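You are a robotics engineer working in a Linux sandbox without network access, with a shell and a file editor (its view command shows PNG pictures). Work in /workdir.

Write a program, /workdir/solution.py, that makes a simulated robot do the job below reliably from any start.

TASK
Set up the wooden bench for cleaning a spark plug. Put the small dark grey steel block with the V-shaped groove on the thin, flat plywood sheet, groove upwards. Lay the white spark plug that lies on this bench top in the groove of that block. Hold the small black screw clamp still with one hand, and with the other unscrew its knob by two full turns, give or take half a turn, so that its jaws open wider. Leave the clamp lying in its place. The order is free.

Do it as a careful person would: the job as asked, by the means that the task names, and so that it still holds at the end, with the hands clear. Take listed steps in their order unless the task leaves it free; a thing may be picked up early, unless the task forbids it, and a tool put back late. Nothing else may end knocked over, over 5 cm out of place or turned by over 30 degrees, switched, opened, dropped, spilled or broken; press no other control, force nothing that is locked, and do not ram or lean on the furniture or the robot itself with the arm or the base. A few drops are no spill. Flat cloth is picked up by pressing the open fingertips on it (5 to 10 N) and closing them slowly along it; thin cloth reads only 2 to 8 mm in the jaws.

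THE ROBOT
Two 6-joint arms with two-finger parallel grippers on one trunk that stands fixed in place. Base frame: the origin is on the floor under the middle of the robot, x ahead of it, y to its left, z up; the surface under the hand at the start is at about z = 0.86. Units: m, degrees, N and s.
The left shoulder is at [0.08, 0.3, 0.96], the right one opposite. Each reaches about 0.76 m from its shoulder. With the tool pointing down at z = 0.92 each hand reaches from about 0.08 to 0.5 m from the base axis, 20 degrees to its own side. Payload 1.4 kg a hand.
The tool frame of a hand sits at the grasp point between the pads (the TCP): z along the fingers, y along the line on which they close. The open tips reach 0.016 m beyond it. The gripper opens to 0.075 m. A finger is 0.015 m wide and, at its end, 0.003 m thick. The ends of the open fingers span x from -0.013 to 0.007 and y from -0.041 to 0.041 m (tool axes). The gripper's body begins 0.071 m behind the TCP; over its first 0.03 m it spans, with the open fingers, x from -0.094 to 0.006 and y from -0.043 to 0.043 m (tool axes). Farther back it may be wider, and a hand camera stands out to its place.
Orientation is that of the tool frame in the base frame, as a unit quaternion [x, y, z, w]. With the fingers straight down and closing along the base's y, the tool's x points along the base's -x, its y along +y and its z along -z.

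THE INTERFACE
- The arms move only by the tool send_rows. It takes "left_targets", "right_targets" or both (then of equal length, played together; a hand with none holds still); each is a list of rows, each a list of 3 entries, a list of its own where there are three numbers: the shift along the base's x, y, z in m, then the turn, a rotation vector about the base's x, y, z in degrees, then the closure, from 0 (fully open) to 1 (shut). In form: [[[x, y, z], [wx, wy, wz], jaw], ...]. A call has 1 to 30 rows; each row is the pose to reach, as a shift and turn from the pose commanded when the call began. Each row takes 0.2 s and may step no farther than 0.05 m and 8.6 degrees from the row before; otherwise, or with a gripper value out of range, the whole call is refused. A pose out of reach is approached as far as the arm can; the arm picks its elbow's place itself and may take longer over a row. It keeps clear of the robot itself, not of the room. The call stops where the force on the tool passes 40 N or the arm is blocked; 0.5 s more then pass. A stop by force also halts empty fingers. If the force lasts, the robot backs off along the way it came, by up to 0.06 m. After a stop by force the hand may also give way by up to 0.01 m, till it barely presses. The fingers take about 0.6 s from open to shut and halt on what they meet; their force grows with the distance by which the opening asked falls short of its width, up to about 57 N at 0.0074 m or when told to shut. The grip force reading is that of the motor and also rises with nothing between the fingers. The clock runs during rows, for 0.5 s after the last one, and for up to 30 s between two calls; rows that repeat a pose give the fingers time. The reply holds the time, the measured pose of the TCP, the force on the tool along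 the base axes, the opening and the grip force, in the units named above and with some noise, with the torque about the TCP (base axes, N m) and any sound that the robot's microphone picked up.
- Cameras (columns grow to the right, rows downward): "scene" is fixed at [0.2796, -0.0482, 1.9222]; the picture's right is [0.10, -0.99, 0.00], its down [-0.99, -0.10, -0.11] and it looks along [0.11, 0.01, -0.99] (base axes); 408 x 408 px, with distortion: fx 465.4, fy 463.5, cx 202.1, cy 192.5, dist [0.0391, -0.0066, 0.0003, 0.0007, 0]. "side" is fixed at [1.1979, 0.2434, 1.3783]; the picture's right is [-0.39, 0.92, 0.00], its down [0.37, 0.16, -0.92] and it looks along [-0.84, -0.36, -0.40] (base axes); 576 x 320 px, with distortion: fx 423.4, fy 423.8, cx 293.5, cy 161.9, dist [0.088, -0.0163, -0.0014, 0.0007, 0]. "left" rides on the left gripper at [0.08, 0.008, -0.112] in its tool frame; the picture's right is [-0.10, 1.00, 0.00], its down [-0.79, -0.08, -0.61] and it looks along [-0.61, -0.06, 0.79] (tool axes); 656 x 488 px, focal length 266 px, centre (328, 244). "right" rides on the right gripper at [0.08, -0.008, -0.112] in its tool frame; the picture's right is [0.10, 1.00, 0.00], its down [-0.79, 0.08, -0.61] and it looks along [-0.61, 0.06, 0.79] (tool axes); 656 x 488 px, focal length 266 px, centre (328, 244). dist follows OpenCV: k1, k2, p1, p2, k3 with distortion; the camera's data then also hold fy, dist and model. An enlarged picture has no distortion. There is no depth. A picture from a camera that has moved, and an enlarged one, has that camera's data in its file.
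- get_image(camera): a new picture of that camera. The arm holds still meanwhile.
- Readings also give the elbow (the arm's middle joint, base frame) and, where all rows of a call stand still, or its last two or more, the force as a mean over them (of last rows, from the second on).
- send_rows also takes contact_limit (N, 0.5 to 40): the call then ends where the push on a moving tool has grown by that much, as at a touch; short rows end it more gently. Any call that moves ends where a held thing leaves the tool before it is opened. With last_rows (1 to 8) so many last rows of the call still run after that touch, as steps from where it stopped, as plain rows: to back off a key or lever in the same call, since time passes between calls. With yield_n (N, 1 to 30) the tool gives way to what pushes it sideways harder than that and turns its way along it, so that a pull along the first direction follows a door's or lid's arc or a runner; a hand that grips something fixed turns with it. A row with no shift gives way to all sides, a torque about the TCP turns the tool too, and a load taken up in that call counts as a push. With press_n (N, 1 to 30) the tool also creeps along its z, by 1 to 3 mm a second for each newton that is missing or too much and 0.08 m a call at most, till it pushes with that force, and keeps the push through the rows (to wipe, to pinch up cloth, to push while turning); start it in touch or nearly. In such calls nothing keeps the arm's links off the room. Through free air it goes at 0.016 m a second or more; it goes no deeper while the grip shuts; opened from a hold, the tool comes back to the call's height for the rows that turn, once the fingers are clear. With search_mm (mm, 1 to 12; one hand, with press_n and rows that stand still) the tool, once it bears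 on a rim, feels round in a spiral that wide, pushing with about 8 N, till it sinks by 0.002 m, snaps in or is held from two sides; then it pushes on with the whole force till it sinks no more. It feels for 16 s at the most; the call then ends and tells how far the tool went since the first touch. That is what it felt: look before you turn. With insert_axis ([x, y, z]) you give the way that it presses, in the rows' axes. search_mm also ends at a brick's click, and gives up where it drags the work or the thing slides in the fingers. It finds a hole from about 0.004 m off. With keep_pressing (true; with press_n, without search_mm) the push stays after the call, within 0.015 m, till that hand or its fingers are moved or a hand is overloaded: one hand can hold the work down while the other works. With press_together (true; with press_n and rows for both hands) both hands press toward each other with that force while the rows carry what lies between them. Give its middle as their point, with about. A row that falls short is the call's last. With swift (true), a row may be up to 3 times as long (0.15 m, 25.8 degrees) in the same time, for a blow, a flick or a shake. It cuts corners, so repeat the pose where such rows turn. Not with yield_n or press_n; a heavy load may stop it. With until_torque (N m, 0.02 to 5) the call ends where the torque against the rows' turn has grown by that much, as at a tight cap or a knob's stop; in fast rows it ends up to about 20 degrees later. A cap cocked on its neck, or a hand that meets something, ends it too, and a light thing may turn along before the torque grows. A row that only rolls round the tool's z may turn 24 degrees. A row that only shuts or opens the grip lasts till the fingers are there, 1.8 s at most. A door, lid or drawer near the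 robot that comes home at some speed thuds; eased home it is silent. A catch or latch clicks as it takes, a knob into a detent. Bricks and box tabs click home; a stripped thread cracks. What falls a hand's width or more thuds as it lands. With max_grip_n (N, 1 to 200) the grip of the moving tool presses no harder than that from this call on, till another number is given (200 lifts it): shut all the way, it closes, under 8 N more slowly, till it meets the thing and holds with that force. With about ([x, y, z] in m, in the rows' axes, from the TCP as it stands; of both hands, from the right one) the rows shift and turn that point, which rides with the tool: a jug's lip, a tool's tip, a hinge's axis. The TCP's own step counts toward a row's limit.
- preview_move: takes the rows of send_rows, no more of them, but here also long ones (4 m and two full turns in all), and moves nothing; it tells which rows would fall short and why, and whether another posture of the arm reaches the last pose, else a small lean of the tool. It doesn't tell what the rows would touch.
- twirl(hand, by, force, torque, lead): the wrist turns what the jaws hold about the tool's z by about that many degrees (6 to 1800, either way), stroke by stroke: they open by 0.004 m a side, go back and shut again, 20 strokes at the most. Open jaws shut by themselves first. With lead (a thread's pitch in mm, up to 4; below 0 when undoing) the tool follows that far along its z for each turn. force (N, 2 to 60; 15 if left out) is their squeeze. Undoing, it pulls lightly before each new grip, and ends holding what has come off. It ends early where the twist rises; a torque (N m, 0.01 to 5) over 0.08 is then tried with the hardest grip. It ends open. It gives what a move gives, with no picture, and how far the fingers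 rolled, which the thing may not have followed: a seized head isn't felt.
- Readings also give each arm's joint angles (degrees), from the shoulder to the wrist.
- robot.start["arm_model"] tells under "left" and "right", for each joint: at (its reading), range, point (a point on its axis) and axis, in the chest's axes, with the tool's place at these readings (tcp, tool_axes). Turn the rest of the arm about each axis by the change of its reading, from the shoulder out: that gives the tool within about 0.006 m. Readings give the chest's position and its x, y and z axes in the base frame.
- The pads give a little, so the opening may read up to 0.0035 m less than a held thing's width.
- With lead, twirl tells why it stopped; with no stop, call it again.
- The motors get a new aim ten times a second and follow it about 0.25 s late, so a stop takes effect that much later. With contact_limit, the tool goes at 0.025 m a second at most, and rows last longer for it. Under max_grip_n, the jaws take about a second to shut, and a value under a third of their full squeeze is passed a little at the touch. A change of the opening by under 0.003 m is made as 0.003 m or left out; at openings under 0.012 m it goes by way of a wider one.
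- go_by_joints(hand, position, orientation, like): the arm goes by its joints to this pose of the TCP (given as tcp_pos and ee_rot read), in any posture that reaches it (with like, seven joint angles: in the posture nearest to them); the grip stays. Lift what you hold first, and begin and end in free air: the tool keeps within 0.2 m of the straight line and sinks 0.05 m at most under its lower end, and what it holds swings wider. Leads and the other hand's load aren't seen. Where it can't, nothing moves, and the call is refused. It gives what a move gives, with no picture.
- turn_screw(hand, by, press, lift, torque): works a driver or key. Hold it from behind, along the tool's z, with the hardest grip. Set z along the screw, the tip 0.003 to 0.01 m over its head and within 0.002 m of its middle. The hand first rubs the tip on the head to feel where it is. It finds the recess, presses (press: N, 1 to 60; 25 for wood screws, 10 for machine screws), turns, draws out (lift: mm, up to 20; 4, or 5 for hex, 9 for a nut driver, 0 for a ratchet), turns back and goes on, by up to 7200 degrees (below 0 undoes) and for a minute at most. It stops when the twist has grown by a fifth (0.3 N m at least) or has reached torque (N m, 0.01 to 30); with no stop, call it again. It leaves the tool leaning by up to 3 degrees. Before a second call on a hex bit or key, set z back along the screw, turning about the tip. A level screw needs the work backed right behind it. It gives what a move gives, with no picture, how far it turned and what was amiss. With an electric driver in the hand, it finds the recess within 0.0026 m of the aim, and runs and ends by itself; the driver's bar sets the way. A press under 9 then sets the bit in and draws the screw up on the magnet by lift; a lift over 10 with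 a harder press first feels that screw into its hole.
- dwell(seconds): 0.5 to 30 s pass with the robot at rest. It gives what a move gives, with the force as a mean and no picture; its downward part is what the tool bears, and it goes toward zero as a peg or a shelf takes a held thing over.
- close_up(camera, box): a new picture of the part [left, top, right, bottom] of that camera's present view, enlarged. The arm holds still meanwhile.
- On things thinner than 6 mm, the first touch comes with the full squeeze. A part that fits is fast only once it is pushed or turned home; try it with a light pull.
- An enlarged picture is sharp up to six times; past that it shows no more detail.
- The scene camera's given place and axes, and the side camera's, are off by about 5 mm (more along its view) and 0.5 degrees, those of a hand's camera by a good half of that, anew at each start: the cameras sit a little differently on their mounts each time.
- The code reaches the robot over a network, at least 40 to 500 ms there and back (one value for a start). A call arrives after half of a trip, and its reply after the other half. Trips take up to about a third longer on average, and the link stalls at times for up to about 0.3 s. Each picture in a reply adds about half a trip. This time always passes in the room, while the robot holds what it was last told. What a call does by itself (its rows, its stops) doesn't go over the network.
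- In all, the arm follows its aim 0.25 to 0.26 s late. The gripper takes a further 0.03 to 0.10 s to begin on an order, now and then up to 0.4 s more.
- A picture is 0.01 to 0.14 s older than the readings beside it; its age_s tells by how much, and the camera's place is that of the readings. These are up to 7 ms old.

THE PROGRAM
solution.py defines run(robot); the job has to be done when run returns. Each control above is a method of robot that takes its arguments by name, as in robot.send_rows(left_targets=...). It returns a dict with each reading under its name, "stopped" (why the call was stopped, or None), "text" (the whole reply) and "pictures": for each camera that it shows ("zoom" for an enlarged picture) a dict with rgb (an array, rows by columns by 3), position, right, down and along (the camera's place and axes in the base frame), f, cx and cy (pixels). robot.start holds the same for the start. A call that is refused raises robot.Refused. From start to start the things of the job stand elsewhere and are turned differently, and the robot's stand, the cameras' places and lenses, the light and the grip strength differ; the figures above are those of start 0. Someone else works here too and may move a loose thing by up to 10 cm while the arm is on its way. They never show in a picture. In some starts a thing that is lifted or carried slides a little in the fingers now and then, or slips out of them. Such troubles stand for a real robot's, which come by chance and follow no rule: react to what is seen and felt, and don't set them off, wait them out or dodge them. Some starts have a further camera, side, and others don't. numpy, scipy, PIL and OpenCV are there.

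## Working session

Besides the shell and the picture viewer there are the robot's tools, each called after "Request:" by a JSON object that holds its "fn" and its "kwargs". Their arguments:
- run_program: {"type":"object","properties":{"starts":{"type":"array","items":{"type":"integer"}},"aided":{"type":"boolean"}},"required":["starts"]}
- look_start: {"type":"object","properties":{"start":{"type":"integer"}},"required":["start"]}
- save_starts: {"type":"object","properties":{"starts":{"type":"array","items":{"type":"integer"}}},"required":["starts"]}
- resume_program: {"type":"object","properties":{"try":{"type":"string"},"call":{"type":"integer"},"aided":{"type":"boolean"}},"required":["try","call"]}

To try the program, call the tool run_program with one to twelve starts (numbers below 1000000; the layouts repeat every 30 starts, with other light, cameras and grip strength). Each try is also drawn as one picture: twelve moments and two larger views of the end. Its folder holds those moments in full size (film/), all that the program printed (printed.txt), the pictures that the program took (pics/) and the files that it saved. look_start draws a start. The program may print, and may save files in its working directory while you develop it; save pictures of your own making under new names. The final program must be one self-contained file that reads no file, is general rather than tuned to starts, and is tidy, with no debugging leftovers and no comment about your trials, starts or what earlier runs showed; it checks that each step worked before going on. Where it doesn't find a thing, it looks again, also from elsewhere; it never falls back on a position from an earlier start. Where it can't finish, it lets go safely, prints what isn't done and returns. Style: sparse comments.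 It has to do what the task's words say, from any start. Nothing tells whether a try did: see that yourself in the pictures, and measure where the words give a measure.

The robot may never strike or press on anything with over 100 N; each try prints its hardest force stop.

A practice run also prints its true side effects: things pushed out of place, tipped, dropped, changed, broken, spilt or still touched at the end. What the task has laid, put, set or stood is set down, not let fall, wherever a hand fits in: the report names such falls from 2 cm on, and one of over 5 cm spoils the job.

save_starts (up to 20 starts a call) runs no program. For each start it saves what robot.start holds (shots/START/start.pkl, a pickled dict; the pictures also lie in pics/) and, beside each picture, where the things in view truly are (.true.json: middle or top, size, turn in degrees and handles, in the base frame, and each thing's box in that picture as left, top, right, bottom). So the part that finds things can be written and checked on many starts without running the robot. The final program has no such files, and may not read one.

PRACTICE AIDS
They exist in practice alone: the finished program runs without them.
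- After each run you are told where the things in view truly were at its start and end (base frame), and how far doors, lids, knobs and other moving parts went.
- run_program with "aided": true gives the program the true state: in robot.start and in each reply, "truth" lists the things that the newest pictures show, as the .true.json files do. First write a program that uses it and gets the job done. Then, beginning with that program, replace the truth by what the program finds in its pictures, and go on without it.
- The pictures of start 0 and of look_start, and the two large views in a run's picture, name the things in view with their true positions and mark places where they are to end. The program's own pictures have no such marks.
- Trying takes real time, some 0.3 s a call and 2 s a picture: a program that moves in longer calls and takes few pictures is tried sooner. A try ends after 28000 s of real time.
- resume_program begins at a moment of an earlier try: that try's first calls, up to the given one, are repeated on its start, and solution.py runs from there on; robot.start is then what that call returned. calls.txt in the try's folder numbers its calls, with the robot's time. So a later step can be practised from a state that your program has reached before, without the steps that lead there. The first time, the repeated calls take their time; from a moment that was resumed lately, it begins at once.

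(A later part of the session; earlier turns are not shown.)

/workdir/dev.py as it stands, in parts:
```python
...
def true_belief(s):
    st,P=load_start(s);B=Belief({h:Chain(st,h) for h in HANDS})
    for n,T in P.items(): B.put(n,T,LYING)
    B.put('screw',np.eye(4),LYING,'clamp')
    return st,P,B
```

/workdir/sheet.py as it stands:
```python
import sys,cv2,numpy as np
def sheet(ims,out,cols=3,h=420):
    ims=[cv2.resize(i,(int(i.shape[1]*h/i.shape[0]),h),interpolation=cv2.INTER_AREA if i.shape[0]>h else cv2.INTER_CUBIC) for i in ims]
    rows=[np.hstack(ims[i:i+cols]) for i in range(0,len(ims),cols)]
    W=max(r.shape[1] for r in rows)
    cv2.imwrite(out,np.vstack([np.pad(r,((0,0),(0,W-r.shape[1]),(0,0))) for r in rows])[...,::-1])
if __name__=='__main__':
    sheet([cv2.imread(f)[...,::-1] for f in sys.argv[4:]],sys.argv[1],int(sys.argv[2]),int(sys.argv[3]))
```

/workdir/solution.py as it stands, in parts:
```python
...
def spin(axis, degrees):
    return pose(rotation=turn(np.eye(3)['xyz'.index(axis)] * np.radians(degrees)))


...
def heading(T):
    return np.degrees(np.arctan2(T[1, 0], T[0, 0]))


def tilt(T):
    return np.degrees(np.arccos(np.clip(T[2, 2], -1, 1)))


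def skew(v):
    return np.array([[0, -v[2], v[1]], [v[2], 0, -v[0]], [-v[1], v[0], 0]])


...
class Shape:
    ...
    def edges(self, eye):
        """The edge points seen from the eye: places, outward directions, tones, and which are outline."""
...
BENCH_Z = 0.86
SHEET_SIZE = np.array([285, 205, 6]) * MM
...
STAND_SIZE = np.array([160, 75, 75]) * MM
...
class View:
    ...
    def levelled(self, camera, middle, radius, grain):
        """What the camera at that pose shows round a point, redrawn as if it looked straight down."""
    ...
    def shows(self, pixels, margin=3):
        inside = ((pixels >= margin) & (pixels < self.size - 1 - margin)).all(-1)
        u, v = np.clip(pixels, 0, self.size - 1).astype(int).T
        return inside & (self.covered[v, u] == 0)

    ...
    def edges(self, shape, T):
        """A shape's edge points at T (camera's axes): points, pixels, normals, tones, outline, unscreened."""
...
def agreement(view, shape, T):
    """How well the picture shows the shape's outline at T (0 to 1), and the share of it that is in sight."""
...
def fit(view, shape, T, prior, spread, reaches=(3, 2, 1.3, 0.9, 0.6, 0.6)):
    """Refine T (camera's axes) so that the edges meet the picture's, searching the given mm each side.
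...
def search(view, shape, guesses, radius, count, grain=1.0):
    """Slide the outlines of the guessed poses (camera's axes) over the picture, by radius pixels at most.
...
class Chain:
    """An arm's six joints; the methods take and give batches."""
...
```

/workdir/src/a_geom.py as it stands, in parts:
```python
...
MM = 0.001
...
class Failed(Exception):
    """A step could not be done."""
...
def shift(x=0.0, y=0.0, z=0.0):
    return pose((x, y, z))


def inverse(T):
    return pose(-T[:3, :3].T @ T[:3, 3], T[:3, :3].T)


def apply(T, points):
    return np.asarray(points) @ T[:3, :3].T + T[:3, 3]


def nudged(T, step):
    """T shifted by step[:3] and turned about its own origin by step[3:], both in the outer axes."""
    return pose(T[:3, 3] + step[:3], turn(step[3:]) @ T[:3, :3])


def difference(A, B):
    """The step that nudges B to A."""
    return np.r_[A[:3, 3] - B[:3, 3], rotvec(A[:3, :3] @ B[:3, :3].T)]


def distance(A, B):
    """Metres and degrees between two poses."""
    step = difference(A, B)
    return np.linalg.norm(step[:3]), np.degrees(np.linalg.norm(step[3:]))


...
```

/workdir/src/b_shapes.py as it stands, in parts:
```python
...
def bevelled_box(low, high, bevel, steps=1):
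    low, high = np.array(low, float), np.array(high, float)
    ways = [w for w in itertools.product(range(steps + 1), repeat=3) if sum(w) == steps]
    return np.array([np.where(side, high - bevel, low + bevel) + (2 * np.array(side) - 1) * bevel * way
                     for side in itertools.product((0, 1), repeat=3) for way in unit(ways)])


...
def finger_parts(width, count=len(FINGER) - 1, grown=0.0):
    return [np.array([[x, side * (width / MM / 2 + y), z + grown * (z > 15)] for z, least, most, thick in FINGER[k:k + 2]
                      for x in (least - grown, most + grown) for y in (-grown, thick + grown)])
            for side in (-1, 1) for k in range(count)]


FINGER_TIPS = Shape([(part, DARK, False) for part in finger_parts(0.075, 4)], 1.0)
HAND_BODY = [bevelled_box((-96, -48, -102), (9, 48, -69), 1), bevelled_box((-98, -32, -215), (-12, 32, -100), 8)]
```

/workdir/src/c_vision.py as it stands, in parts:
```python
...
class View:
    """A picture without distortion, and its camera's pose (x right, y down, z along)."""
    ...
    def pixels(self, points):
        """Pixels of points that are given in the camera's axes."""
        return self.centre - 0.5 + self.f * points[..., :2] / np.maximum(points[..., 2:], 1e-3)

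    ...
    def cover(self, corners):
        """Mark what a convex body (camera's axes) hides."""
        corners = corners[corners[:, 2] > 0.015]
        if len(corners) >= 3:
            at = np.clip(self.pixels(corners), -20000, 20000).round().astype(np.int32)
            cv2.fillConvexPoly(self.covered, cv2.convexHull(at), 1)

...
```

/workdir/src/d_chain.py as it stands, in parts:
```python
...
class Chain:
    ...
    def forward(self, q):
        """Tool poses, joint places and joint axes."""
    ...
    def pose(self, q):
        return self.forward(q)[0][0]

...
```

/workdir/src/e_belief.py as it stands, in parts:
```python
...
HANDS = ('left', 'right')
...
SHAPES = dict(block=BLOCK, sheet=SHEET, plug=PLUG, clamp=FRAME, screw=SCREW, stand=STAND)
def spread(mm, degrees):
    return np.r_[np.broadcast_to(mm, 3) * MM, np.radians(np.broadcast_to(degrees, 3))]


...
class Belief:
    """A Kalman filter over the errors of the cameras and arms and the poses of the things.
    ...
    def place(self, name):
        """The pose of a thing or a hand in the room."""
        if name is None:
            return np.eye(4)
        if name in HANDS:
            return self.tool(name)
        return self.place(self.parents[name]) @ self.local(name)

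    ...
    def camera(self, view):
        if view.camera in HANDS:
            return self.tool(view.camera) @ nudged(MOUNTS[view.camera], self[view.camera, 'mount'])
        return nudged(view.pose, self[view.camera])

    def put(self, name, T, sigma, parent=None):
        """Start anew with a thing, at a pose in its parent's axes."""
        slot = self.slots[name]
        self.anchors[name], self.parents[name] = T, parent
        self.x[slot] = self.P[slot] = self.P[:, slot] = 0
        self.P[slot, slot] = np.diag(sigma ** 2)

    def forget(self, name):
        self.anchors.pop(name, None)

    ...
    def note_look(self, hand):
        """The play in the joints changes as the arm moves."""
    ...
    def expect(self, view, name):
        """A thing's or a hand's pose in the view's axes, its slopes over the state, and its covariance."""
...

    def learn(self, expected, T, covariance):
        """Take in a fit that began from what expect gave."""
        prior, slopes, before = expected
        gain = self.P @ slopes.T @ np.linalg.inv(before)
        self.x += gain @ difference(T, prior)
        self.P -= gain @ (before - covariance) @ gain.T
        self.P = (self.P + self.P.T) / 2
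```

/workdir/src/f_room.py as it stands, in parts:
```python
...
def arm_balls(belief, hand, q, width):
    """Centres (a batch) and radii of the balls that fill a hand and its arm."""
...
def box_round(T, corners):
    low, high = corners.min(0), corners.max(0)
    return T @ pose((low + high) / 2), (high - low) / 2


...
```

View /workdir/v/s0.png

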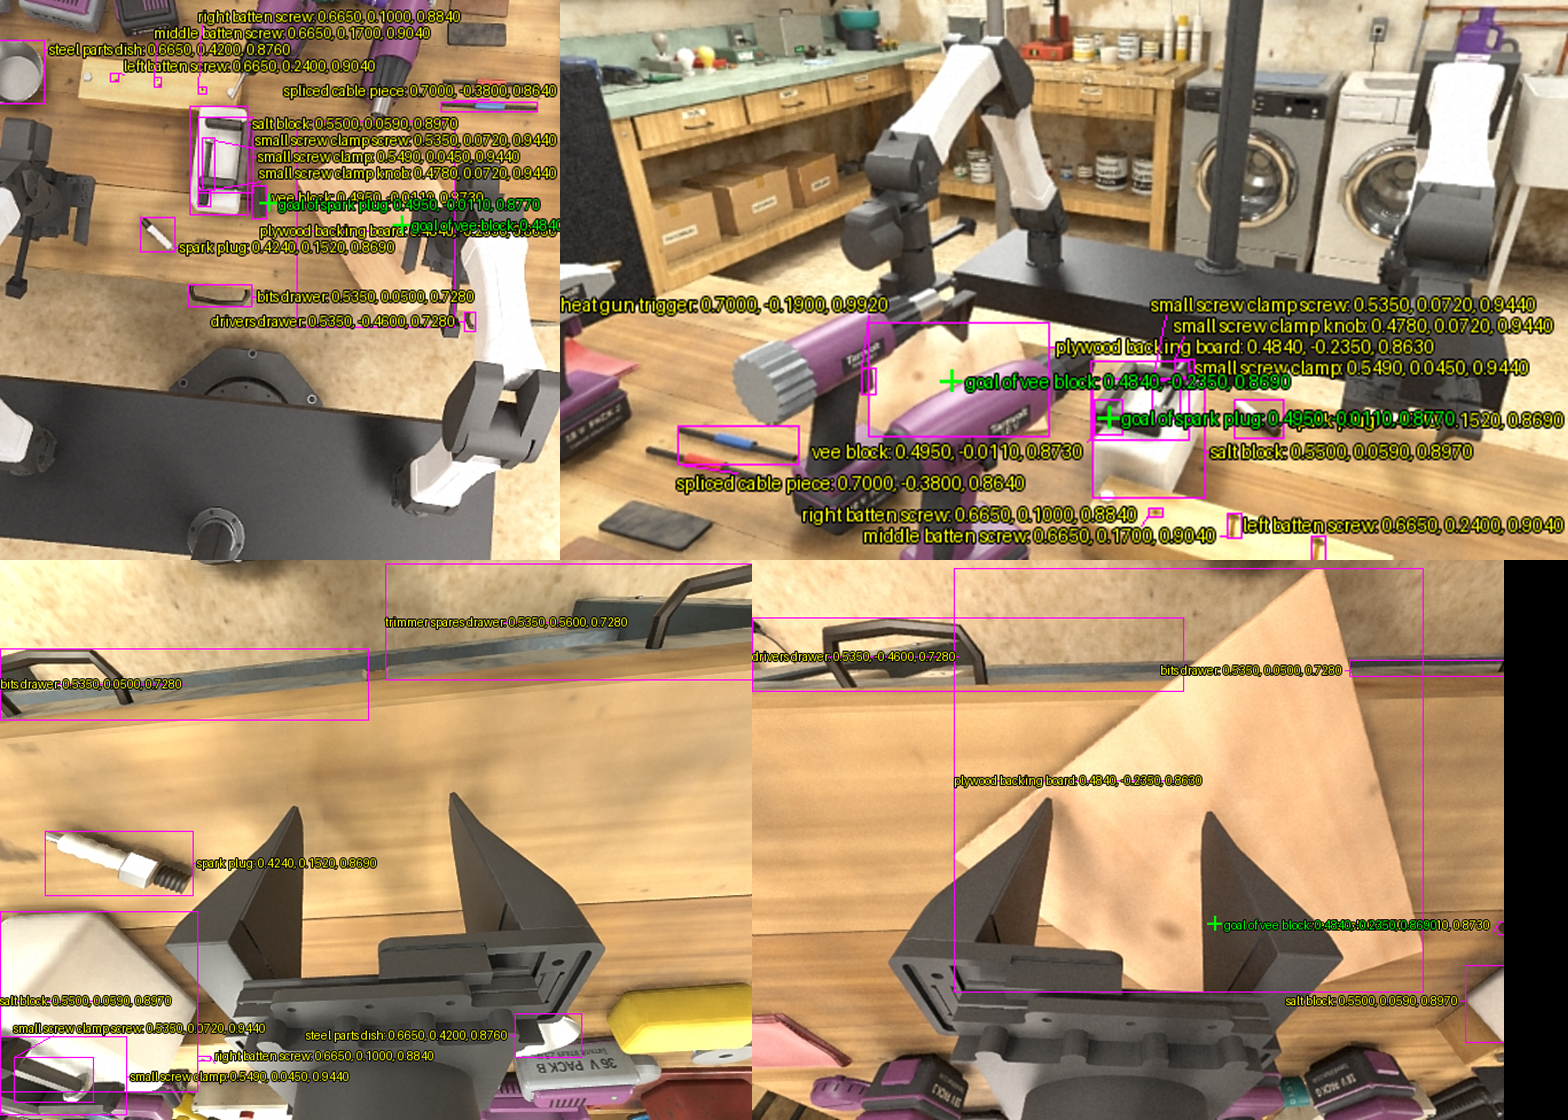

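```bash
cd /workdir; ls runs/004_start0/pics runs/005_start9/pics | head -80; for f in runs/004_start0/pics/*zoom.json; do python -c "
import json,sys,cv2
d=json.load(open('$f'));print('$f',cv2.imread('$f'.replace('.json','.png')).shape,{k:v for k,v in d.items()})"; done | head -8; grep -n close_up runs/004_start0/solution.py; python -c "
import pickle,numpy as np
st=pickle.load(open('shots/0/start.pkl','rb'));print(st.keys());print(st['arm_model']['left']);print({k:v for k,v in st['pictures']['left'].items() if k!='rgb'})"
```

```text
runs/004_start0/pics:
000_left.json
000_left.png
000_right.json
000_right.png
000_scene.json
000_scene.png
000_side.json
000_side.png
003_left.json
003_left.png
004_zoom.json
004_zoom.png
007_left.json
007_left.png
008_zoom.json
008_zoom.png
010_left.json
010_left.png
011_zoom.json
011_zoom.png
014_left.json
014_left.png
015_zoom.json
015_zoom.png
016_zoom.json
016_zoom.png
018_right.json
018_right.png
019_zoom.json
019_zoom.png
022_right.json
022_right.png
023_zoom.json
023_zoom.png
025_right.json
025_right.png
026_zoom.json
026_zoom.png
028_right.json
028_right.png
031_left.json
031_left.png
032_zoom.json
032_zoom.png
034_left.json
034_left.png
036_zoom.json
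036_zoom.png
037_zoom.json
037_zoom.png
040_left.json
040_left.png
041_zoom.json
041_zoom.png

runs/005_start9/pics:
000_left.json
000_left.png
000_right.json
000_right.png
000_scene.json
000_scene.png
000_side.json
000_side.png
004_zoom.json
004_zoom.png
005_zoom.json
005_zoom.png
006_zoom.json
006_zoom.png
007_zoom.json
007_zoom.png
010_left.json
010_left.png
012_left.json
012_left.png
014_left.json
014_left.png
017_left.json
runs/004_start0/pics/004_zoom.json (488, 656, 3) {'position': [0.3108, 0.0783, 0.9752], 'right': [0.0633, 0.9946, 0.0833], 'down': [-0.013, -0.0826, 0.9966], 'along': [0.9979, -0.0642, 0.0077], 'f': 925.6, 'cx': 317.5, 'cy': 425.3, 'age_s': 0.038}
runs/004_start0/pics/008_zoom.json (488, 656, 3) {'position': [0.4794, 0.2523, 1.0258], 'right': [0.993, 0.1086, 0.0478], 'down': [-0.0177, -0.2627, 0.9647], 'along': [0.1173, -0.9587, -0.259], 'f': 921.7, 'cx': 447.7, 'cy': 396.7, 'age_s': 0.015}
runs/004_start0/pics/011_zoom.json (488, 656, 3) {'position': [0.3101, 0.2006, 1.0045], 'right': [0.1596, 0.9731, -0.166], 'down': [0.5564, 0.0501, 0.8294], 'along': [0.8154, -0.2248, -0.5334], 'f': 921.7, 'cx': 364.4, 'cy': 514.7, 'age_s': 0.039}
runs/004_start0/pics/015_zoom.json (320, 576, 3) {'position': [1.1979, 0.2434, 1.3783], 'right': [-0.3907, 0.9205, 0.0], 'down': [0.3704, 0.1572, -0.9155], 'along': [-0.8427, -0.3577, -0.4024], 'f': 850.5, 'cx': 16.3, 'cy': 181.5, 'age_s': 0.028}
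runs/004_start0/pics/016_zoom.json (408, 408, 3) {'position': [0.2796, -0.0482, 1.9222], 'right': [0.104, -0.9946, 0.0], 'down': [-0.9886, -0.1034, -0.1093], 'along': [0.1087, 0.0114, -0.994], 'f': 1183.9, 'cx': 519.2, 'cy': 276.4, 'age_s': 0.045}
runs/004_start0/pics/019_zoom.json (488, 656, 3) {'position': [0.3043, -0.0487, 0.9619], 'right': [-0.1467, 0.989, 0.0187], 'down': [0.2675, 0.0215, 0.9633], 'along': [0.9523, 0.1464, -0.2677], 'f': 1075.3, 'cx': 291.6, 'cy': 418.1, 'age_s': 0.041}
runs/004_start0/pics/023_zoom.json (488, 656, 3) {'position': [0.3094, -0.0261, 0.9567], 'right': [-0.0856, 0.9955, -0.0414], 'down': [0.3728, 0.0706, 0.9253], 'along': [0.924, 0.0637, -0.3772], 'f': 1075.3, 'cx': 315.9, 'cy': 284.5, 'age_s': 0.019}
runs/004_start0/pics/026_zoom.json (488, 656, 3) {'position': [0.4457, -0.1933, 0.9591], 'right': [-0.9408, 0.3262, -0.0926], 'down': [0.0176, 0.3197, 0.9473], 'along': [0.3386, 0.8896, -0.3065], 'f': 1079.9, 'cx': 220.2, 'cy': 361.9, 'age_s': 0.033}
14:        r=robot.close_up(camera=cam,box=[int(max(0,u-h*W/H)),int(max(0,v-h)),int(min(W,u+h*W/H)),int(min(H,v+h))]);rec.append(r)
dict_keys(['stopped', 'text', 't', 'left_tcp_pos', 'left_ee_rot', 'left_wrist_force', 'left_wrist_torque', 'left_width', 'left_gripper_force', 'left_joint angles', 'left_elbow', 'right_tcp_pos', 'right_ee_rot', 'right_wrist_force', 'right_wrist_torque', 'right_width', 'right_gripper_force', 'right_joint angles', 'right_elbow', 'chest position', 'chest axes', 'pictures', 'arm_model'])
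{'at': [-0.33, 26.59, 0.0, 92.93, 60.47, 89.68, -0.26], 'range': [[-148.0, 173.0], [-88.0, 118.0], [0.0, 0.0], [2.0, 175.0], [-88.0, 88.0], [2.0, 178.0], [-118.0, 118.0]], 'point': [[0.06, 0.3, -0.0409], [0.08, 0.3001, 0.0], [0.08, 0.3001, 0.0], [0.1981, 0.3008, 0.2361], [0.4409, 0.3022, 0.1676], [0.4804, 0.3024, 0.0936], [0.4409, 0.302, 0.0583]], 'axis': [[0.0, 0.0, -1.0], [-0.0057, 1.0, 0.0], [0.0, 0.0, 0.0], [-0.0057, 1.0, 0.0], [-0.0057, 1.0, 0.0], [1.0, 0.0057, 0.0003], [-0.0003, 0.0056, 1.0]], 'slides': [False, False, False, False, False, False, False], 'tcp': [0.397, 0.3012, -0.0727], 'tool_axes': [[-1.0, -0.0012, -0.0003], [-0.0012, 1.0, -0.0056], [0.0003, -0.0056, -1.0]]}
{'position': array([0.3153, 0.3088, 0.9983]), 'right': array([ 0.0978,  0.9952, -0.0059]), 'down': array([ 0.7871, -0.0737,  0.6125]), 'along': array([ 0.609 , -0.0645, -0.7905]), 'f': 265.5, 'cx': 328.0, 'cy': 244.0, 'age_s': 0.041}Exception ignored on flushing sys.stdout:
BrokenPipeError: [Errno 32] Broken pipe
Exception ignored on flushing sys.stdout:
BrokenPipeError: [Errno 32] Broken pipe
Exception ignored on flushing sys.stdout:
BrokenPipeError: [Errno 32] Broken pipe
Exception ignored on flushing sys.stdout:
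BrokenPipeError: [Errno 32] Broken pipe
```

```bash
cd /workdir; cat > src/g_arm.py <<'EOF'
# ---------------------------------------------------------------- moving an arm

OPEN = 0.075
STICTION = np.radians([0.17, 0.55, 0.3, 0.3, 0.25, 0.22])


class Arm:
    """Moves a soft arm along joint paths, leading each joint by its sag and its friction."""

    def __init__(self, robot, belief, hand):
        self.robot, self.belief, self.hand, self.chain = robot, belief, hand, belief.chains[hand]
        self.aim, self.sag, self.lead = self.chain.zero, np.zeros(6), np.zeros(6)
        self.asked = self.width = OPEN
        self.other = None

    @property
    def q(self):
        return self.belief.q[self.hand]

    @property
    def tool(self):
        return self.belief.tool(self.hand)

    def locate(self, T, seed):
        self.belief.q[self.hand] = self.chain.solve(T, seed, -0.1)[0][0]

    def read(self, reply):
        self.width = reply[f'{self.hand}_width']
        self.reading = pose(reply[f'{self.hand}_tcp_pos'], Rotation.from_quat(reply[f'{self.hand}_ee_rot']).as_matrix())
        self.locate(self.reading, np.radians(reply[f'{self.hand}_joint angles'])[self.chain.real])

    def paced(self, path, pace):
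        """Joint angles for the rows along a path, eased in and out."""
        fine = np.vstack([np.linspace(a, b, 1 + int(np.abs(b - a).max() / 0.03), endpoint=False)
                          for a, b in zip(path, path[1:])] + [path[-1]])
        T = self.chain.forward(fine)[0]
        turns = Rotation.from_matrix(T[1:, :3, :3] @ T[:-1, :3, :3].transpose(0, 2, 1)).magnitude()
        steps = np.max([np.linalg.norm(np.diff(T[:, :3, 3], axis=0), axis=1) / 0.03, turns / np.radians(6),
                        np.abs(np.diff(fine, axis=0)).max(1) / np.radians(7)], 0)
        length = np.r_[0, np.cumsum(steps + 1e-9)] / pace
        ramp = min(2.0, length[-1] / 2)
        count = int(length[-1] + ramp) + 2
        speed = np.minimum(np.minimum(np.arange(count) + 1, count - 0.5 - np.arange(count)), 3)
        return np.array([np.interp(np.cumsum(speed) / speed.sum() * length[-1], length, joint) for joint in fine.T]).T

    def send(self, aims, **options):
        """Play commanded joint angles as rows. Raises Failed where the robot stops them."""
        while len(aims):
            begin = self.chain.pose(self.aim)
            steps = np.array([difference(T, begin) for T in self.chain.forward(aims[:30])[0]])
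            count = np.argmax(np.r_[np.linalg.norm(steps[:, 3:], axis=1), np.pi] > 2.5)
            rows = [[step[:3].tolist(), np.degrees(step[3:]).tolist(), 1 - self.asked / OPEN] for step in steps[:count]]
            reply = self.robot.send_rows(**{f'{self.hand}_targets': rows}, **options)
            self.aim, aims = aims[count - 1], aims[count:]
            self.read(reply)
            self.other.read(reply)
            if reply['stopped']:
                self.aim, self.lead = self.q + self.sag, np.zeros(6)
                raise Failed(f"the {self.hand} arm was stopped: {reply['stopped']}")

    def follow(self, path, pace=1.0, free=True, **options):
        """Go along joint waypoints. free: nothing is touched, so what the arm lags by is its sag."""
        points = self.paced(np.vstack([self.q, path]), pace)
        slack = self.aim - self.q - self.sag - self.lead
        aims, last = [], self.q
        for point, rest in zip(points, np.linspace(1, 0, len(points) + 1)[1:]):
            self.lead = np.clip(self.lead + 4 * (point - last), -STICTION, STICTION)
            aims.append(point + self.sag + self.lead + rest * slack)
            last = point
        self.send(np.array(aims + aims[-1:]), **options)
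        if free:
            self.sag = self.aim - self.q - self.lead

    def solve(self, target):
        q, reached = self.belief.solve(self.hand, target, self.q, np.radians(2))
        if not reached.all():
            raise Failed(f'the {self.hand} arm cannot reach its pose')
        return q

    def slide(self, target, pace=0.4, free=True, **options):
        """Go straight to a pose."""
        step = difference(target, self.tool)
        self.follow(self.solve([nudged(self.tool, s * step) for s in np.linspace(0, 1, 7)[1:]]), pace, free, **options)

    def settle(self, target, within=0.7 * MM, tries=4):
        """Creep on until the hand is at the pose; returns what is left."""
        for _ in range(tries + 1):
            miss, angle = distance(target, self.tool)
            if miss < within and angle < 1.5 or _ == tries:
                return miss
            self.follow(self.solve(target), 0.4)

    def jaws(self, width, force=200):
        self.asked = width
        self.send(np.array([self.aim] * 2), max_grip_n=force)


EOF
cat > src/h_eyes.py <<'EOF'
# ---------------------------------------------------------------- looking

HEIGHTS = dict(stand=0, sheet=0, block=0, plug=9 * MM)


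class Eyes:
    """Takes pictures, finds the things in them and tells the belief."""

    def __init__(self, robot, belief, arms):
        self.robot, self.belief, self.arms = robot, belief, arms
        self.whole = {camera: View(picture, camera) for camera, picture in robot.start['pictures'].items()}
        self.fixed = [camera for camera in ('scene', 'side') if camera in self.whole]
        self.offsets = {hand: (self.whole[hand].pose @ inverse(MOUNTS[hand]))[:3, 3] - arms[hand].reading[:3, 3]
                        for hand in HANDS}

    def snap(self, camera, points=None):
        """A picture of a camera, enlarged round the given points of the room."""
        whole, box = self.whole[camera], None
        if points is not None:
            at = np.clip(whole.pixels(apply(inverse(self.belief.camera(whole)), points)), 0, whole.size)
            share = np.clip((np.ptp(at, axis=0) / whole.size).max(), 0.3 if camera in HANDS else 1 / 6, 1)
            size = share * whole.size
            corner = np.clip((at.min(0) + at.max(0) - size) / 2, 0, whole.size - size)
            box = np.r_[corner, corner + size].round().astype(int).tolist() if share < 0.9 else None
        if box is None:
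            view = View(self.robot.get_image(camera=camera)['pictures'][camera], camera)
        else:
            view = View(self.robot.close_up(camera=camera, box=box)['pictures']['zoom'], camera)
        if camera in HANDS:
            arm = self.arms[camera]
            arm.locate(shift(*-self.offsets[camera]) @ view.pose @ inverse(MOUNTS[camera]), arm.q)
            self.belief.note_look(camera)
        self.mask(view)
        return view

    def mask(self, view):
        """Cover what the arms hide."""
        back = inverse(self.belief.camera(view))
        for hand, arm in self.arms.items():
            for part in finger_parts(arm.width, grown=0.7 if hand == view.camera else 3) + HAND_BODY:
                view.cover(apply(back @ arm.tool, part * MM))
            if hand != view.camera:
                centres, radii = arm_balls(self.belief, hand, arm.q, arm.width)
                for centre, radius in zip(apply(back, centres[0]), radii):
                    if radius > 0.011 and centre[2] > 2 * radius:
                        view.cover(centre + radius * bevelled_box((-1, -1, -1), (1, 1, 1), 1, 2))

    def screen(self, view, name):
        """Note the other things, which may stand in front of this one."""
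        back = inverse(self.belief.camera(view))
        view.screens = [(shape, back @ self.belief.place(other)) for other, shape in SHAPES.items()
                        if other != name and other in self.belief and other != 'sheet']

    def calibrate(self, hand):
        """Find from the open fingertips how the camera sits on the hand."""
        tips = apply(self.arms[hand].tool, FINGER_TIPS.corners)
        view = self.snap(hand, np.vstack([tips + 0.01, tips - 0.01]))
        view.covered[:] = 0
        return self.match(view, hand, FINGER_TIPS, 0.25)


EOF
python - <<'EOF'
import pickle,glob
exec(open('dev.py').read())
for s in (0,9,13):
    st,P,B=true_belief(s)
    for h in HANDS:
        c=B.chains[h]
        for q in ([0,15,75,80,90,0],[55,0,60,88,90,0],[50,0,70,70,90,0],[45,-10,60,70,90,0]):
            q=np.radians(q)*[-1 if h=='left' else 1,1,1,1,1,1]
            T,p,a=c.forward(q);print(s,h,T[0,:3,3],T[0,:3,2],p[0,2])
    break
EOF
```

```text
0 left [0.3918 0.3001 1.031 ] [ 0.1737 -0.     -0.9848] [0.1484 0.3001 1.2152]
0 left [0.2277 0.5394 1.1716] [ 0.304   0.4341 -0.848 ] [0.0715 0.3164 1.2242]
0 left [0.2854 0.5686 1.1521] [ 0.4133  0.4924 -0.766 ] [0.0729 0.3154 1.2242]
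0 left [0.2788 0.5188 1.2655] [ 0.6125  0.6124 -0.4999] [0.0418 0.2818 1.2202]
0 right [ 0.3918 -0.2999  1.0309] [ 0.1737 -0.     -0.9848] [ 0.1484 -0.2998  1.2152]
0 right [ 0.2277 -0.0606  1.1716] [ 0.304   0.4341 -0.848 ] [ 0.0715 -0.2835  1.2242]
0 right [ 0.2854 -0.0315  1.152 ] [ 0.4132  0.4924 -0.766 ] [ 0.0729 -0.2845  1.2242]
0 right [ 0.2789 -0.0812  1.2654] [ 0.6124  0.6124 -0.5   ] [ 0.0417 -0.3181  1.2202]
```

```bash
cd /workdir; python - <<'EOF'
s=open('src/h_eyes.py').read()
s=s.replace("""HEIGHTS = dict(stand=0, sheet=0, block=0, plug=9 * MM)
""","""# For each thing: its origin's height over the bench, the search's grain (mm), its step of yaw, the yaw
# after which the thing looks the same, and how far (m) one perspective of it serves.
SEARCH = dict(stand=(0, 3, 4, 180, 0.05), sheet=(0, 3.5, 1.5, 180, 0.2), block=(0, 1.5, 7.5, 180, 0.05),
              plug=(9 * MM, 1.5, 7.5, 360, 0.1), clamp=(STAND_SIZE[2] + 9 * MM, 1.5, 4, 360, 0.06))
LEAST = dict(stand=0.3, sheet=0.25, block=0.42, plug=0.38, clamp=0.4, screw=0.3, left=0.25, right=0.25)
FOUND = spread((20, 20, 0.4), (0.3, 0.3, 4))
""")
s=s[:s.index("    def calibrate")]+'''    def best_fit(self, view, name):
        """Seek a thing (or a hand's tips) where it may be. Returns the score and what belief.learn takes."""
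        shape = SHAPES.get(name, FINGER_TIPS)
        expected = prior, _, covariance = self.belief.expect(view, name)
        middle = apply(prior, shape.corners.mean(0))
        if middle[2] < 0.04:
            return 0.0, None
        lever = np.c_[np.eye(2), -middle[:2] / middle[2]] @ np.c_[np.eye(3), -skew(middle - prior[:3, 3])]
        sideways = lever @ covariance @ lever.T
        gain = covariance @ lever.T @ np.linalg.inv(sideways)
        radius, starts = 3.5 * np.sqrt(np.linalg.eigvalsh(sideways)[-1]), [prior]
        draws = np.random.default_rng(0).multivariate_normal(np.zeros(6), covariance, 40) * 1.3
        draws -= draws @ (gain @ lever).T
        corners = view.pixels(apply(prior, shape.corners))
        blur = np.mean([np.linalg.norm(view.pixels(apply(nudged(prior, d), shape.corners)) - corners, axis=1).mean()
                        for d in draws]) * middle[2] / view.f / MM
        if radius > 2.5 * MM or blur > 1:
            guesses = [prior] + [nudged(prior, d) for d in draws[:int(6 * blur)]]
            hits = search(view, shape, guesses, radius * view.f / middle[2], 4, np.clip(blur / 2, 0.7, 2))
            starts += [nudged(guess, gain @ pixels * middle[2] / view.f) for _, guess, pixels in hits]
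        best = 0.0, None
        for T in starts:
            T, known = fit(view, shape, T, prior, covariance, (5, 3) * int(blur > 2.5) + (2.5, 1.8, 1.2, 0.8, 0.6, 0.6))
            score, share = agreement(view, shape, T)
            step = difference(T, prior)
            score = score * min(1, (share / 0.5) ** 0.5) - 0.004 * max(0, step @ np.linalg.solve(covariance, step) - 9)
            if score > best[0]:
                best = score, (expected, T, known)
        return best

    def match(self, view, name):
        """Take in where the view shows a thing, if it does."""
        if name not in self.belief:
            return False
        self.screen(view, name)
        score, found = self.best_fit(view, name)
        if score > LEAST[name]:
            self.belief.learn(*found)
        return score > LEAST[name]

    def calibrate(self, hand):
        """Find from the open fingertips how the camera sits on the hand."""
        tips = apply(self.arms[hand].tool, FINGER_TIPS.corners)
        view = self.snap(hand, np.vstack([tips + 0.01, tips - 0.01]))
        view.covered[:] = 0
        score, found = self.best_fit(view, hand)
        if score > LEAST[hand]:
            self.belief.learn(*found)

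    def round_thing(self, name, margin=0.015):
        T, half = box_round(self.belief.place(name), SHAPES[name].corners)
        return apply(T, (half + margin) * list(itertools.product((-1, 1), repeat=3)))

    def look(self, camera, name, *others):
        """A close look at a thing, and at others that it may show too."""
        view = self.snap(camera, self.round_thing(name, 0.015 + 3 * self.belief.doubt(self.whole[camera], name)))
        seen = self.match(view, name)
        for other in others:
            self.match(view, other)
        return seen

    def candidates(self, view, name, middle, radius):
        """Likely poses, with scores, of a thing that lies within a square of the bench."""
        height, grain, step, period, serves = SEARCH[name]
        middle, tiles = np.r_[middle[:2], BENCH_Z + height], int(np.ceil(radius / serves))
        size = np.linalg.norm(SHAPES[name].corners, axis=1).max()
        flat = view.levelled(self.belief.camera(view), middle, radius + size, grain * MM)
        spots = ((np.arange(tiles) + 0.5) * 2 / tiles - 1) * radius
        guesses = [inverse(flat.pose) @ shift(*middle + (x, y, 0)) @ spin('z', yaw)
                   for x in spots for y in spots for yaw in np.arange(0, period, step)]
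        return [(score, shift(u * grain * MM, -v * grain * MM) @ flat.pose @ guess)
                for score, guess, (u, v) in search(flat, SHAPES[name], guesses, radius / tiles / grain / MM, 60, grain)]

    def find(self, name, camera, squares):
        """Search squares (middle, radius) of the bench for a thing and look closely at the likeliest places."""
        self.belief.forget(name)
        found, tried, best = [], [], (LEAST[name], None, None)
        for middle, radius in squares:
            corners = np.r_[middle[:2], BENCH_Z + SEARCH[name][0]] + (radius + 0.03) * np.array(
                [(x, y, 0) for x in (-1, 1) for y in (-1, 1)])
            found += self.candidates(self.snap(camera, corners), name, middle, radius)
        found.sort(key=lambda f: -f[0])
        for score, T in found:
            if len(tried) == 4 or best[1] is not None and score < 0.75 * found[0][0]:
                break
            if any(distance(T, other)[0] < 0.015 and distance(T, other)[1] < 20 for other in tried):
                continue
            tried.append(T)
            self.belief.put(name, self.supported(name, T), FOUND)
            view = self.snap(camera, self.round_thing(name))
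            self.screen(view, name)
            score = self.best_fit(view, name)[0]
            if score > best[0]:
                best = score, self.belief.place(name), view
        if best[1] is None:
            self.belief.forget(name)
            return False
        self.belief.put(name, best[1], FOUND)
        return self.match(best[2], name)

    def supported(self, name, T):
        """A pose on the bench, raised where the sheet lies under it."""
        on_sheet = name in ('block', 'plug') and 'sheet' in self.belief and self.belief.inside_sheet(T) > 0
        return shift(z=SHEET_SIZE[2] * on_sheet) @ T


'''
open('src/h_eyes.py','w').write(s)
s=open('src/e_belief.py').read()
s=s.replace('''    def learn(self''','''    def doubt(self, view, name):
        """How far across a view a thing may be from where it is expected (one sigma, m)."""
        return np.sqrt(np.linalg.eigvalsh(self.expect(view, name)[2][:2, :2])[-1])

    def inside_sheet(self, T):
        """How far a pose lies within the sheet's outline."""
        return (SHEET_SIZE / 2 - np.abs(apply(inverse(self.place('sheet')), T[:3, 3])))[:2].min()

    def learn(self''')
open('src/e_belief.py','w').write(s)
EOF
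cat > dev_tail.py <<'EOF'


# ======== development hooks
import pickle, time, traceback, os
np.set_printoptions(suppress=True, linewidth=220, precision=2)
LOG = open(os.environ.get('DEVLOG', 'log.txt'), 'w')
STATE = dict(n=0, t=0, pics=0, truth={})
def P(*a): print(f"[{STATE['n']} t{STATE['t']:.0f}]", *a, file=LOG, flush=True)
def fmt(T): return f"({T[0,3]*1000:.1f},{T[1,3]*1000:.1f},{T[2,3]*1000:.1f} h{heading(T):.1f} t{tilt(T):.1f})"
class Recorder:
    def __init__(self, robot):
        self.robot, self.start, self.Refused = robot, robot.start, robot.Refused
        self.file = open('replies.pkl', 'wb') if not getattr(robot, 'replay', 0) else None
        self.keep('start', {}, robot.start)
    def keep(self, name, kw, r):
        for t in r.get('truth') or []: STATE['truth'][t['name']] = t
        if self.file:
            r = dict(r); r['pictures'] = {k: dict(v, rgb=cv2.imencode('.png', v['rgb'])[1]) for k, v in r.get('pictures', {}).items()}
            pickle.dump((name, kw, r), self.file); self.file.flush()
    def __getattr__(self, name):
        def call(**kw):
            r = getattr(self.robot, name)(**kw)
            STATE['n'] += 1; STATE['t'] = r.get('t', STATE['t']); STATE['last'] = r
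            self.keep(name, kw, r)
            if r.get('stopped'): P('STOPPED', r['stopped'])
            return r
        return call
def draw(view, items, up=1):
    im = cv2.resize(view.rgb, None, fx=up, fy=up, interpolation=cv2.INTER_CUBIC).copy()
    for shape, T, col in items:
        p, at, n, t, o, fr = view.edges(shape, T); k = fr & view.shows(at); at = at[k]; o = o[k]
        for (u, v), oo in zip((at + .5) * up - .5, o):
            cv2.circle(im, (int(u * 8), int(v * 8)), 7, col if oo else (0, 160, 255), -1, cv2.LINE_AA, 3)
    return im
def wrap(cls, name):
    def deco(f):
        old = getattr(cls, name)
        setattr(cls, name, lambda *a, **k: f(old, *a, **k))
    return deco
OUT = os.environ.get('DEVOUT', '.')
@wrap(Eyes, 'best_fit')
def _(old, self, view, name):
    t0 = time.process_time(); score, found = old(self, view, name)
    shape = SHAPES.get(name, FINGER_TIPS); STATE['pics'] += 1
    prior = self.belief.expect(view, name)[0]
    T = found[1] if found else prior
    d = difference(T, prior)
    P(f"fit#{STATE['pics']} {view.camera}:{name} score {score:.2f} share {agreement(view, shape, T)[1]:.2f} step {d[:3]*1000} {np.degrees(d[3:])} at {fmt(self.belief.camera(view) @ T)} {time.process_time()-t0:.1f}s")
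    im = draw(view, [(shape, T, (0, 255, 0) if score > LEAST[name] else (255, 0, 0))])
    cv2.putText(im, f"{STATE['pics']} {view.camera}:{name} {score:.2f}", (4, 22), 0, .7, (255, 255, 0), 2)
    cv2.imwrite(f"{OUT}/fit{STATE['pics']:03d}.jpg", im[..., ::-1])
    return score, found
@wrap(Eyes, 'find')
def _(old, self, name, camera, squares):
    t0 = time.process_time(); ok = old(self, name, camera, squares)
    P('find', name, camera, ok, fmt(self.belief.place(name)) if ok else '', f'{time.process_time()-t0:.1f}s')
    return ok
@wrap(Eyes, 'candidates')
def _(old, self, view, name, middle, radius):
    c = old(self, view, name, middle, radius); out = []
    for s, T in c:
        if all(distance(T, U)[0] > .015 for _, U in out): out.append((s, T))
    P('  cand', name, ' '.join(f'{s:.2f}{fmt(T)}' for s, T in out[:3]))
    return c
@wrap(Arm, 'settle')
def _(old, self, target, *a, **k):
    n = STATE['n']; before = difference(target, self.tool); m = old(self, target, *a, **k); d = difference(target, self.tool)
    P(f"settle {self.hand} {STATE['n']-n} calls, before {before[:3]*1000} left {d[:3]*1000} {np.degrees(d[3:])} sag {np.degrees(self.sag)}")
    return m
@wrap(Arm, 'jaws')
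def _(old, self, width, *a, **k):
    old(self, width, *a, **k); r = STATE['last']
    P(f"jaws {self.hand} {width*1000:.0f} {a} -> {self.width*1000:.1f} grip {r[self.hand+'_gripper_force']} F {r[self.hand+'_wrist_force']} tool {fmt(self.tool)}")
_run = run
def run(robot):
    try: _run(Recorder(robot))
    except Exception:
        P(traceback.format_exc()); print(traceback.format_exc()[-600:])
    P('cpu', time.process_time())
EOF
cat > build.sh <<'EOF'
#!/bin/bash
# build.sh [main file] : development build
cd /workdir; cat src/[a-y]_*.py ${1:-src/z_run.py} dev_tail.py > solution.py; python -m py_compile solution.py
EOF
chmod +x build.sh
cat > exp_main.py <<'EOF'
PARK = np.radians([-55, 10, 75, 80, 90, 0])
def run(robot):
    belief = Belief({h: Chain(robot.start, h) for h in HANDS})
    arms = {h: Arm(robot, belief, h) for h in HANDS}
    arms['left'].other, arms['right'].other = arms['right'], arms['left']
    for a in arms.values(): a.read(robot.start)
    eyes = Eyes(robot, belief, arms)
    for h, a in arms.items():
        eyes.calibrate(h)
        a.follow([a.solve(shift(z=0.06) @ a.tool)[0], np.r_[a.q[0], PARK[1:]], PARK])
        P('parked', np.degrees(a.q - PARK), np.degrees(a.sag))
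    eyes.find('stand', 'scene', [((0.55, 0.05), 0.25)])
    eyes.find('clamp', 'scene', [(belief.place('stand')[:2, 3], 0.05)])
    eyes.find('sheet', 'scene', [((0.5, y), 0.2) for y in (-0.25, 0.15)])
    for n in ('block', 'plug'):
        eyes.find(n, 'scene', [((0.5, y), 0.16) for y in (-0.25, 0.05, 0.35)])
    if 'side' in eyes.fixed:
        for n in ('stand', 'clamp', 'sheet', 'block', 'plug'):
            if n in belief: eyes.look('side', n)
    for n in belief.anchors: P(n, fmt(belief.place(n)))
EOF
./build.sh exp_main.py
```

```text
(no output)
```

Request:
{"fn": "run_program", "kwargs": {"starts": [0,9]}}

```text
start 0: the program ran to its end; ended at 37 s after 31 calls; force stops 0; side effects: none; picture: runs/008_start0/film.png
truly, at the start (base frame, m): vee block middle [0.495, -0.011, 0.873], turned 97.0 degrees; plywood backing board middle [0.484, -0.235, 0.863], turned -144.0 degrees; spark plug middle [0.424, 0.152, 0.869], turned -128.0 degrees; small screw clamp middle [0.549, 0.045, 0.944], turned 180.0 degrees; small screw clamp knob middle [0.478, 0.072, 0.944], turned to 0.0 degrees (shut -2880.0, open 3360.0); drivers drawer middle [0.535, -0.46, 0.728], slid to 0.0 (shut 0.0, open 0.35); small screw clamp screw middle [0.535, 0.072, 0.944], slid to -0.0 (shut -0.024, open 0.028); left batten screw middle [0.665, 0.24, 0.904], slid to 0.0 (shut 0.0, open 0.02); salt block middle [0.55, 0.059, 0.897], turned -90.0 degrees; steel parts dish middle [0.665, 0.42, 0.876], turned -90.0 degrees; middle batten screw middle [0.665, 0.17, 0.904], slid to 0.0 (shut 0.0, open 0.02); spliced cable piece middle [0.7, -0.38, 0.864], turned -87.0 degrees; bits drawer middle [0.535, 0.05, 0.728], slid to 0.0 (shut 0.0, open 0.35);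 trimmer spares drawer middle [0.535, 0.56, 0.728], slid to 0.0 (shut 0.0, open 0.35); right batten screw middle [0.665, 0.1, 0.884], slid to 0.02 (shut 0.0, open 0.02); heat gun trigger middle [0.7, -0.19, 0.992], slid to -0.0 (shut 0.0, open 0.007)
truly, at the end (base frame, m): vee block middle [0.495, -0.011, 0.873], turned 97.0 degrees; plywood backing board middle [0.484, -0.235, 0.863], turned -144.0 degrees; spark plug middle [0.424, 0.152, 0.869], turned -128.0 degrees; small screw clamp middle [0.549, 0.045, 0.944], turned 180.0 degrees; small screw clamp knob middle [0.478, 0.072, 0.944], turned to 0.0 degrees (shut -2880.0, open 3360.0); trimmer spares drawer middle [0.535, 0.56, 0.728], slid to 0.0 (shut 0.0, open 0.35); drivers drawer middle [0.535, -0.46, 0.728], slid to 0.0 (shut 0.0, open 0.35)
truly, parts that move: small screw clamp knob turns from -2880 (shut) to 3360 (open) degrees: 0 at the start, 0 to 0 on the way, 0 at the end; drivers drawer slides from 0 (shut) to 350 (open) mm: 0 at the start, 0 to 0 on the way, 0 at the end; small screw clamp screw slides from -24 (shut) to 28 (open) mm: -0 at the start, -0 to -0 on the way, -0 at the end; left batten screw slides from 0 (shut) to 20 (open) mm: 0 at the start, 0 to 0 on the way, 0 at the end; middle batten screw slides from 0 (shut) to 20 (open) mm: 0 at the start, 0 to 0 on the way, 0 at the end; bits drawer slides from 0 (shut) to 350 (open) mm: 0 at the start, 0 to 0 on the way, 0 at the end; trimmer spares drawer slides from 0 (shut) to 350 (open) mm: 0 at the start, 0 to 0 on the way, 0 at the end; right batten screw slides from 0 (shut) to 20 (open) mm: 20 at the start, 20 to 20 on the way, 20 at the end

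start 9: the program ran to its end; ended at 27 s after 29 calls; force stops 0; side effects: none; picture: runs/008_start9/film.png
truly, at the start (base frame, m): vee block middle [0.445, 0.017, 0.873], turned 76.0 degrees; plywood backing board middle [0.492, -0.195, 0.863], turned -100.0 degrees; spark plug middle [0.439, 0.168, 0.869], turned 176.0 degrees; small screw clamp middle [0.599, 0.045, 0.944], turned 180.0 degrees; small screw clamp knob middle [0.528, 0.072, 0.944], turned to 0.0 degrees (shut -2880.0, open 3360.0); drivers drawer middle [0.585, -0.46, 0.728], slid to 0.0 (shut 0.0, open 0.35); small screw clamp screw middle [0.585, 0.072, 0.944], slid to -0.0 (shut -0.024, open 0.028); salt block middle [0.6, 0.059, 0.897], turned -90.0 degrees; left batten screw middle [0.715, 0.24, 0.904], slid to 0.0 (shut 0.0, open 0.02); steel parts dish middle [0.715, 0.42, 0.876], turned -90.0 degrees; middle batten screw middle [0.715, 0.17, 0.904], slid to 0.0 (shut 0.0, open 0.02); bits drawer middle [0.585, 0.05, 0.728], slid to 0.0 (shut 0.0, open 0.35); pack H release button middle [0.732, -0.187, 0.881], slid to -0.0 (shut 0.0, open 0.003); trimmer spares drawer middle [0.585, 0.56, 0.728], slid to 0.0 (shut 0.0, open 0.35); spliced cable piece middle [0.75, -0.38, 0.864], turned -87.0 degrees; right batten screw middle [0.715, 0.1, 0.884], slid to 0.02 (shut 0.0, open 0.02)
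truly, at the end (base frame, m): vee block middle [0.445, 0.017, 0.873], turned 76.0 degrees; plywood backing board middle [0.492, -0.195, 0.863], turned -100.0 degrees; spark plug middle [0.439, 0.168, 0.869], turned 176.0 degrees; small screw clamp middle [0.599, 0.045, 0.944], turned 180.0 degrees; small screw clamp knob middle [0.528, 0.072, 0.944], turned to 0.0 degrees (shut -2880.0, open 3360.0)
truly, parts that move: small screw clamp knob turns from -2880 (shut) to 3360 (open) degrees: 0 at the start, 0 to 0 on the way, 0 at the end; drivers drawer slides from 0 (shut) to 350 (open) mm: 0 at the start, 0 to 0 on the way, 0 at the end; small screw clamp screw slides from -24 (shut) to 28 (open) mm: -0 at the start, -0 to -0 on the way, -0 at the end; left batten screw slides from 0 (shut) to 20 (open) mm: 0 at the start, 0 to 0 on the way, 0 at the end; middle batten screw slides from 0 (shut) to 20 (open) mm: 0 at the start, 0 to 0 on the way, 0 at the end; bits drawer slides from 0 (shut) to 350 (open) mm: 0 at the start, 0 to 0 on the way, 0 at the end; pack H release button slides from 0 (shut) to 3 (open) mm: -0 at the start, -0 to -0 on the way, -0 at the end; trimmer spares drawer slides from 0 (shut) to 350 (open) mm: 0 at the start, 0 to 0 on the way, 0 at the end
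```

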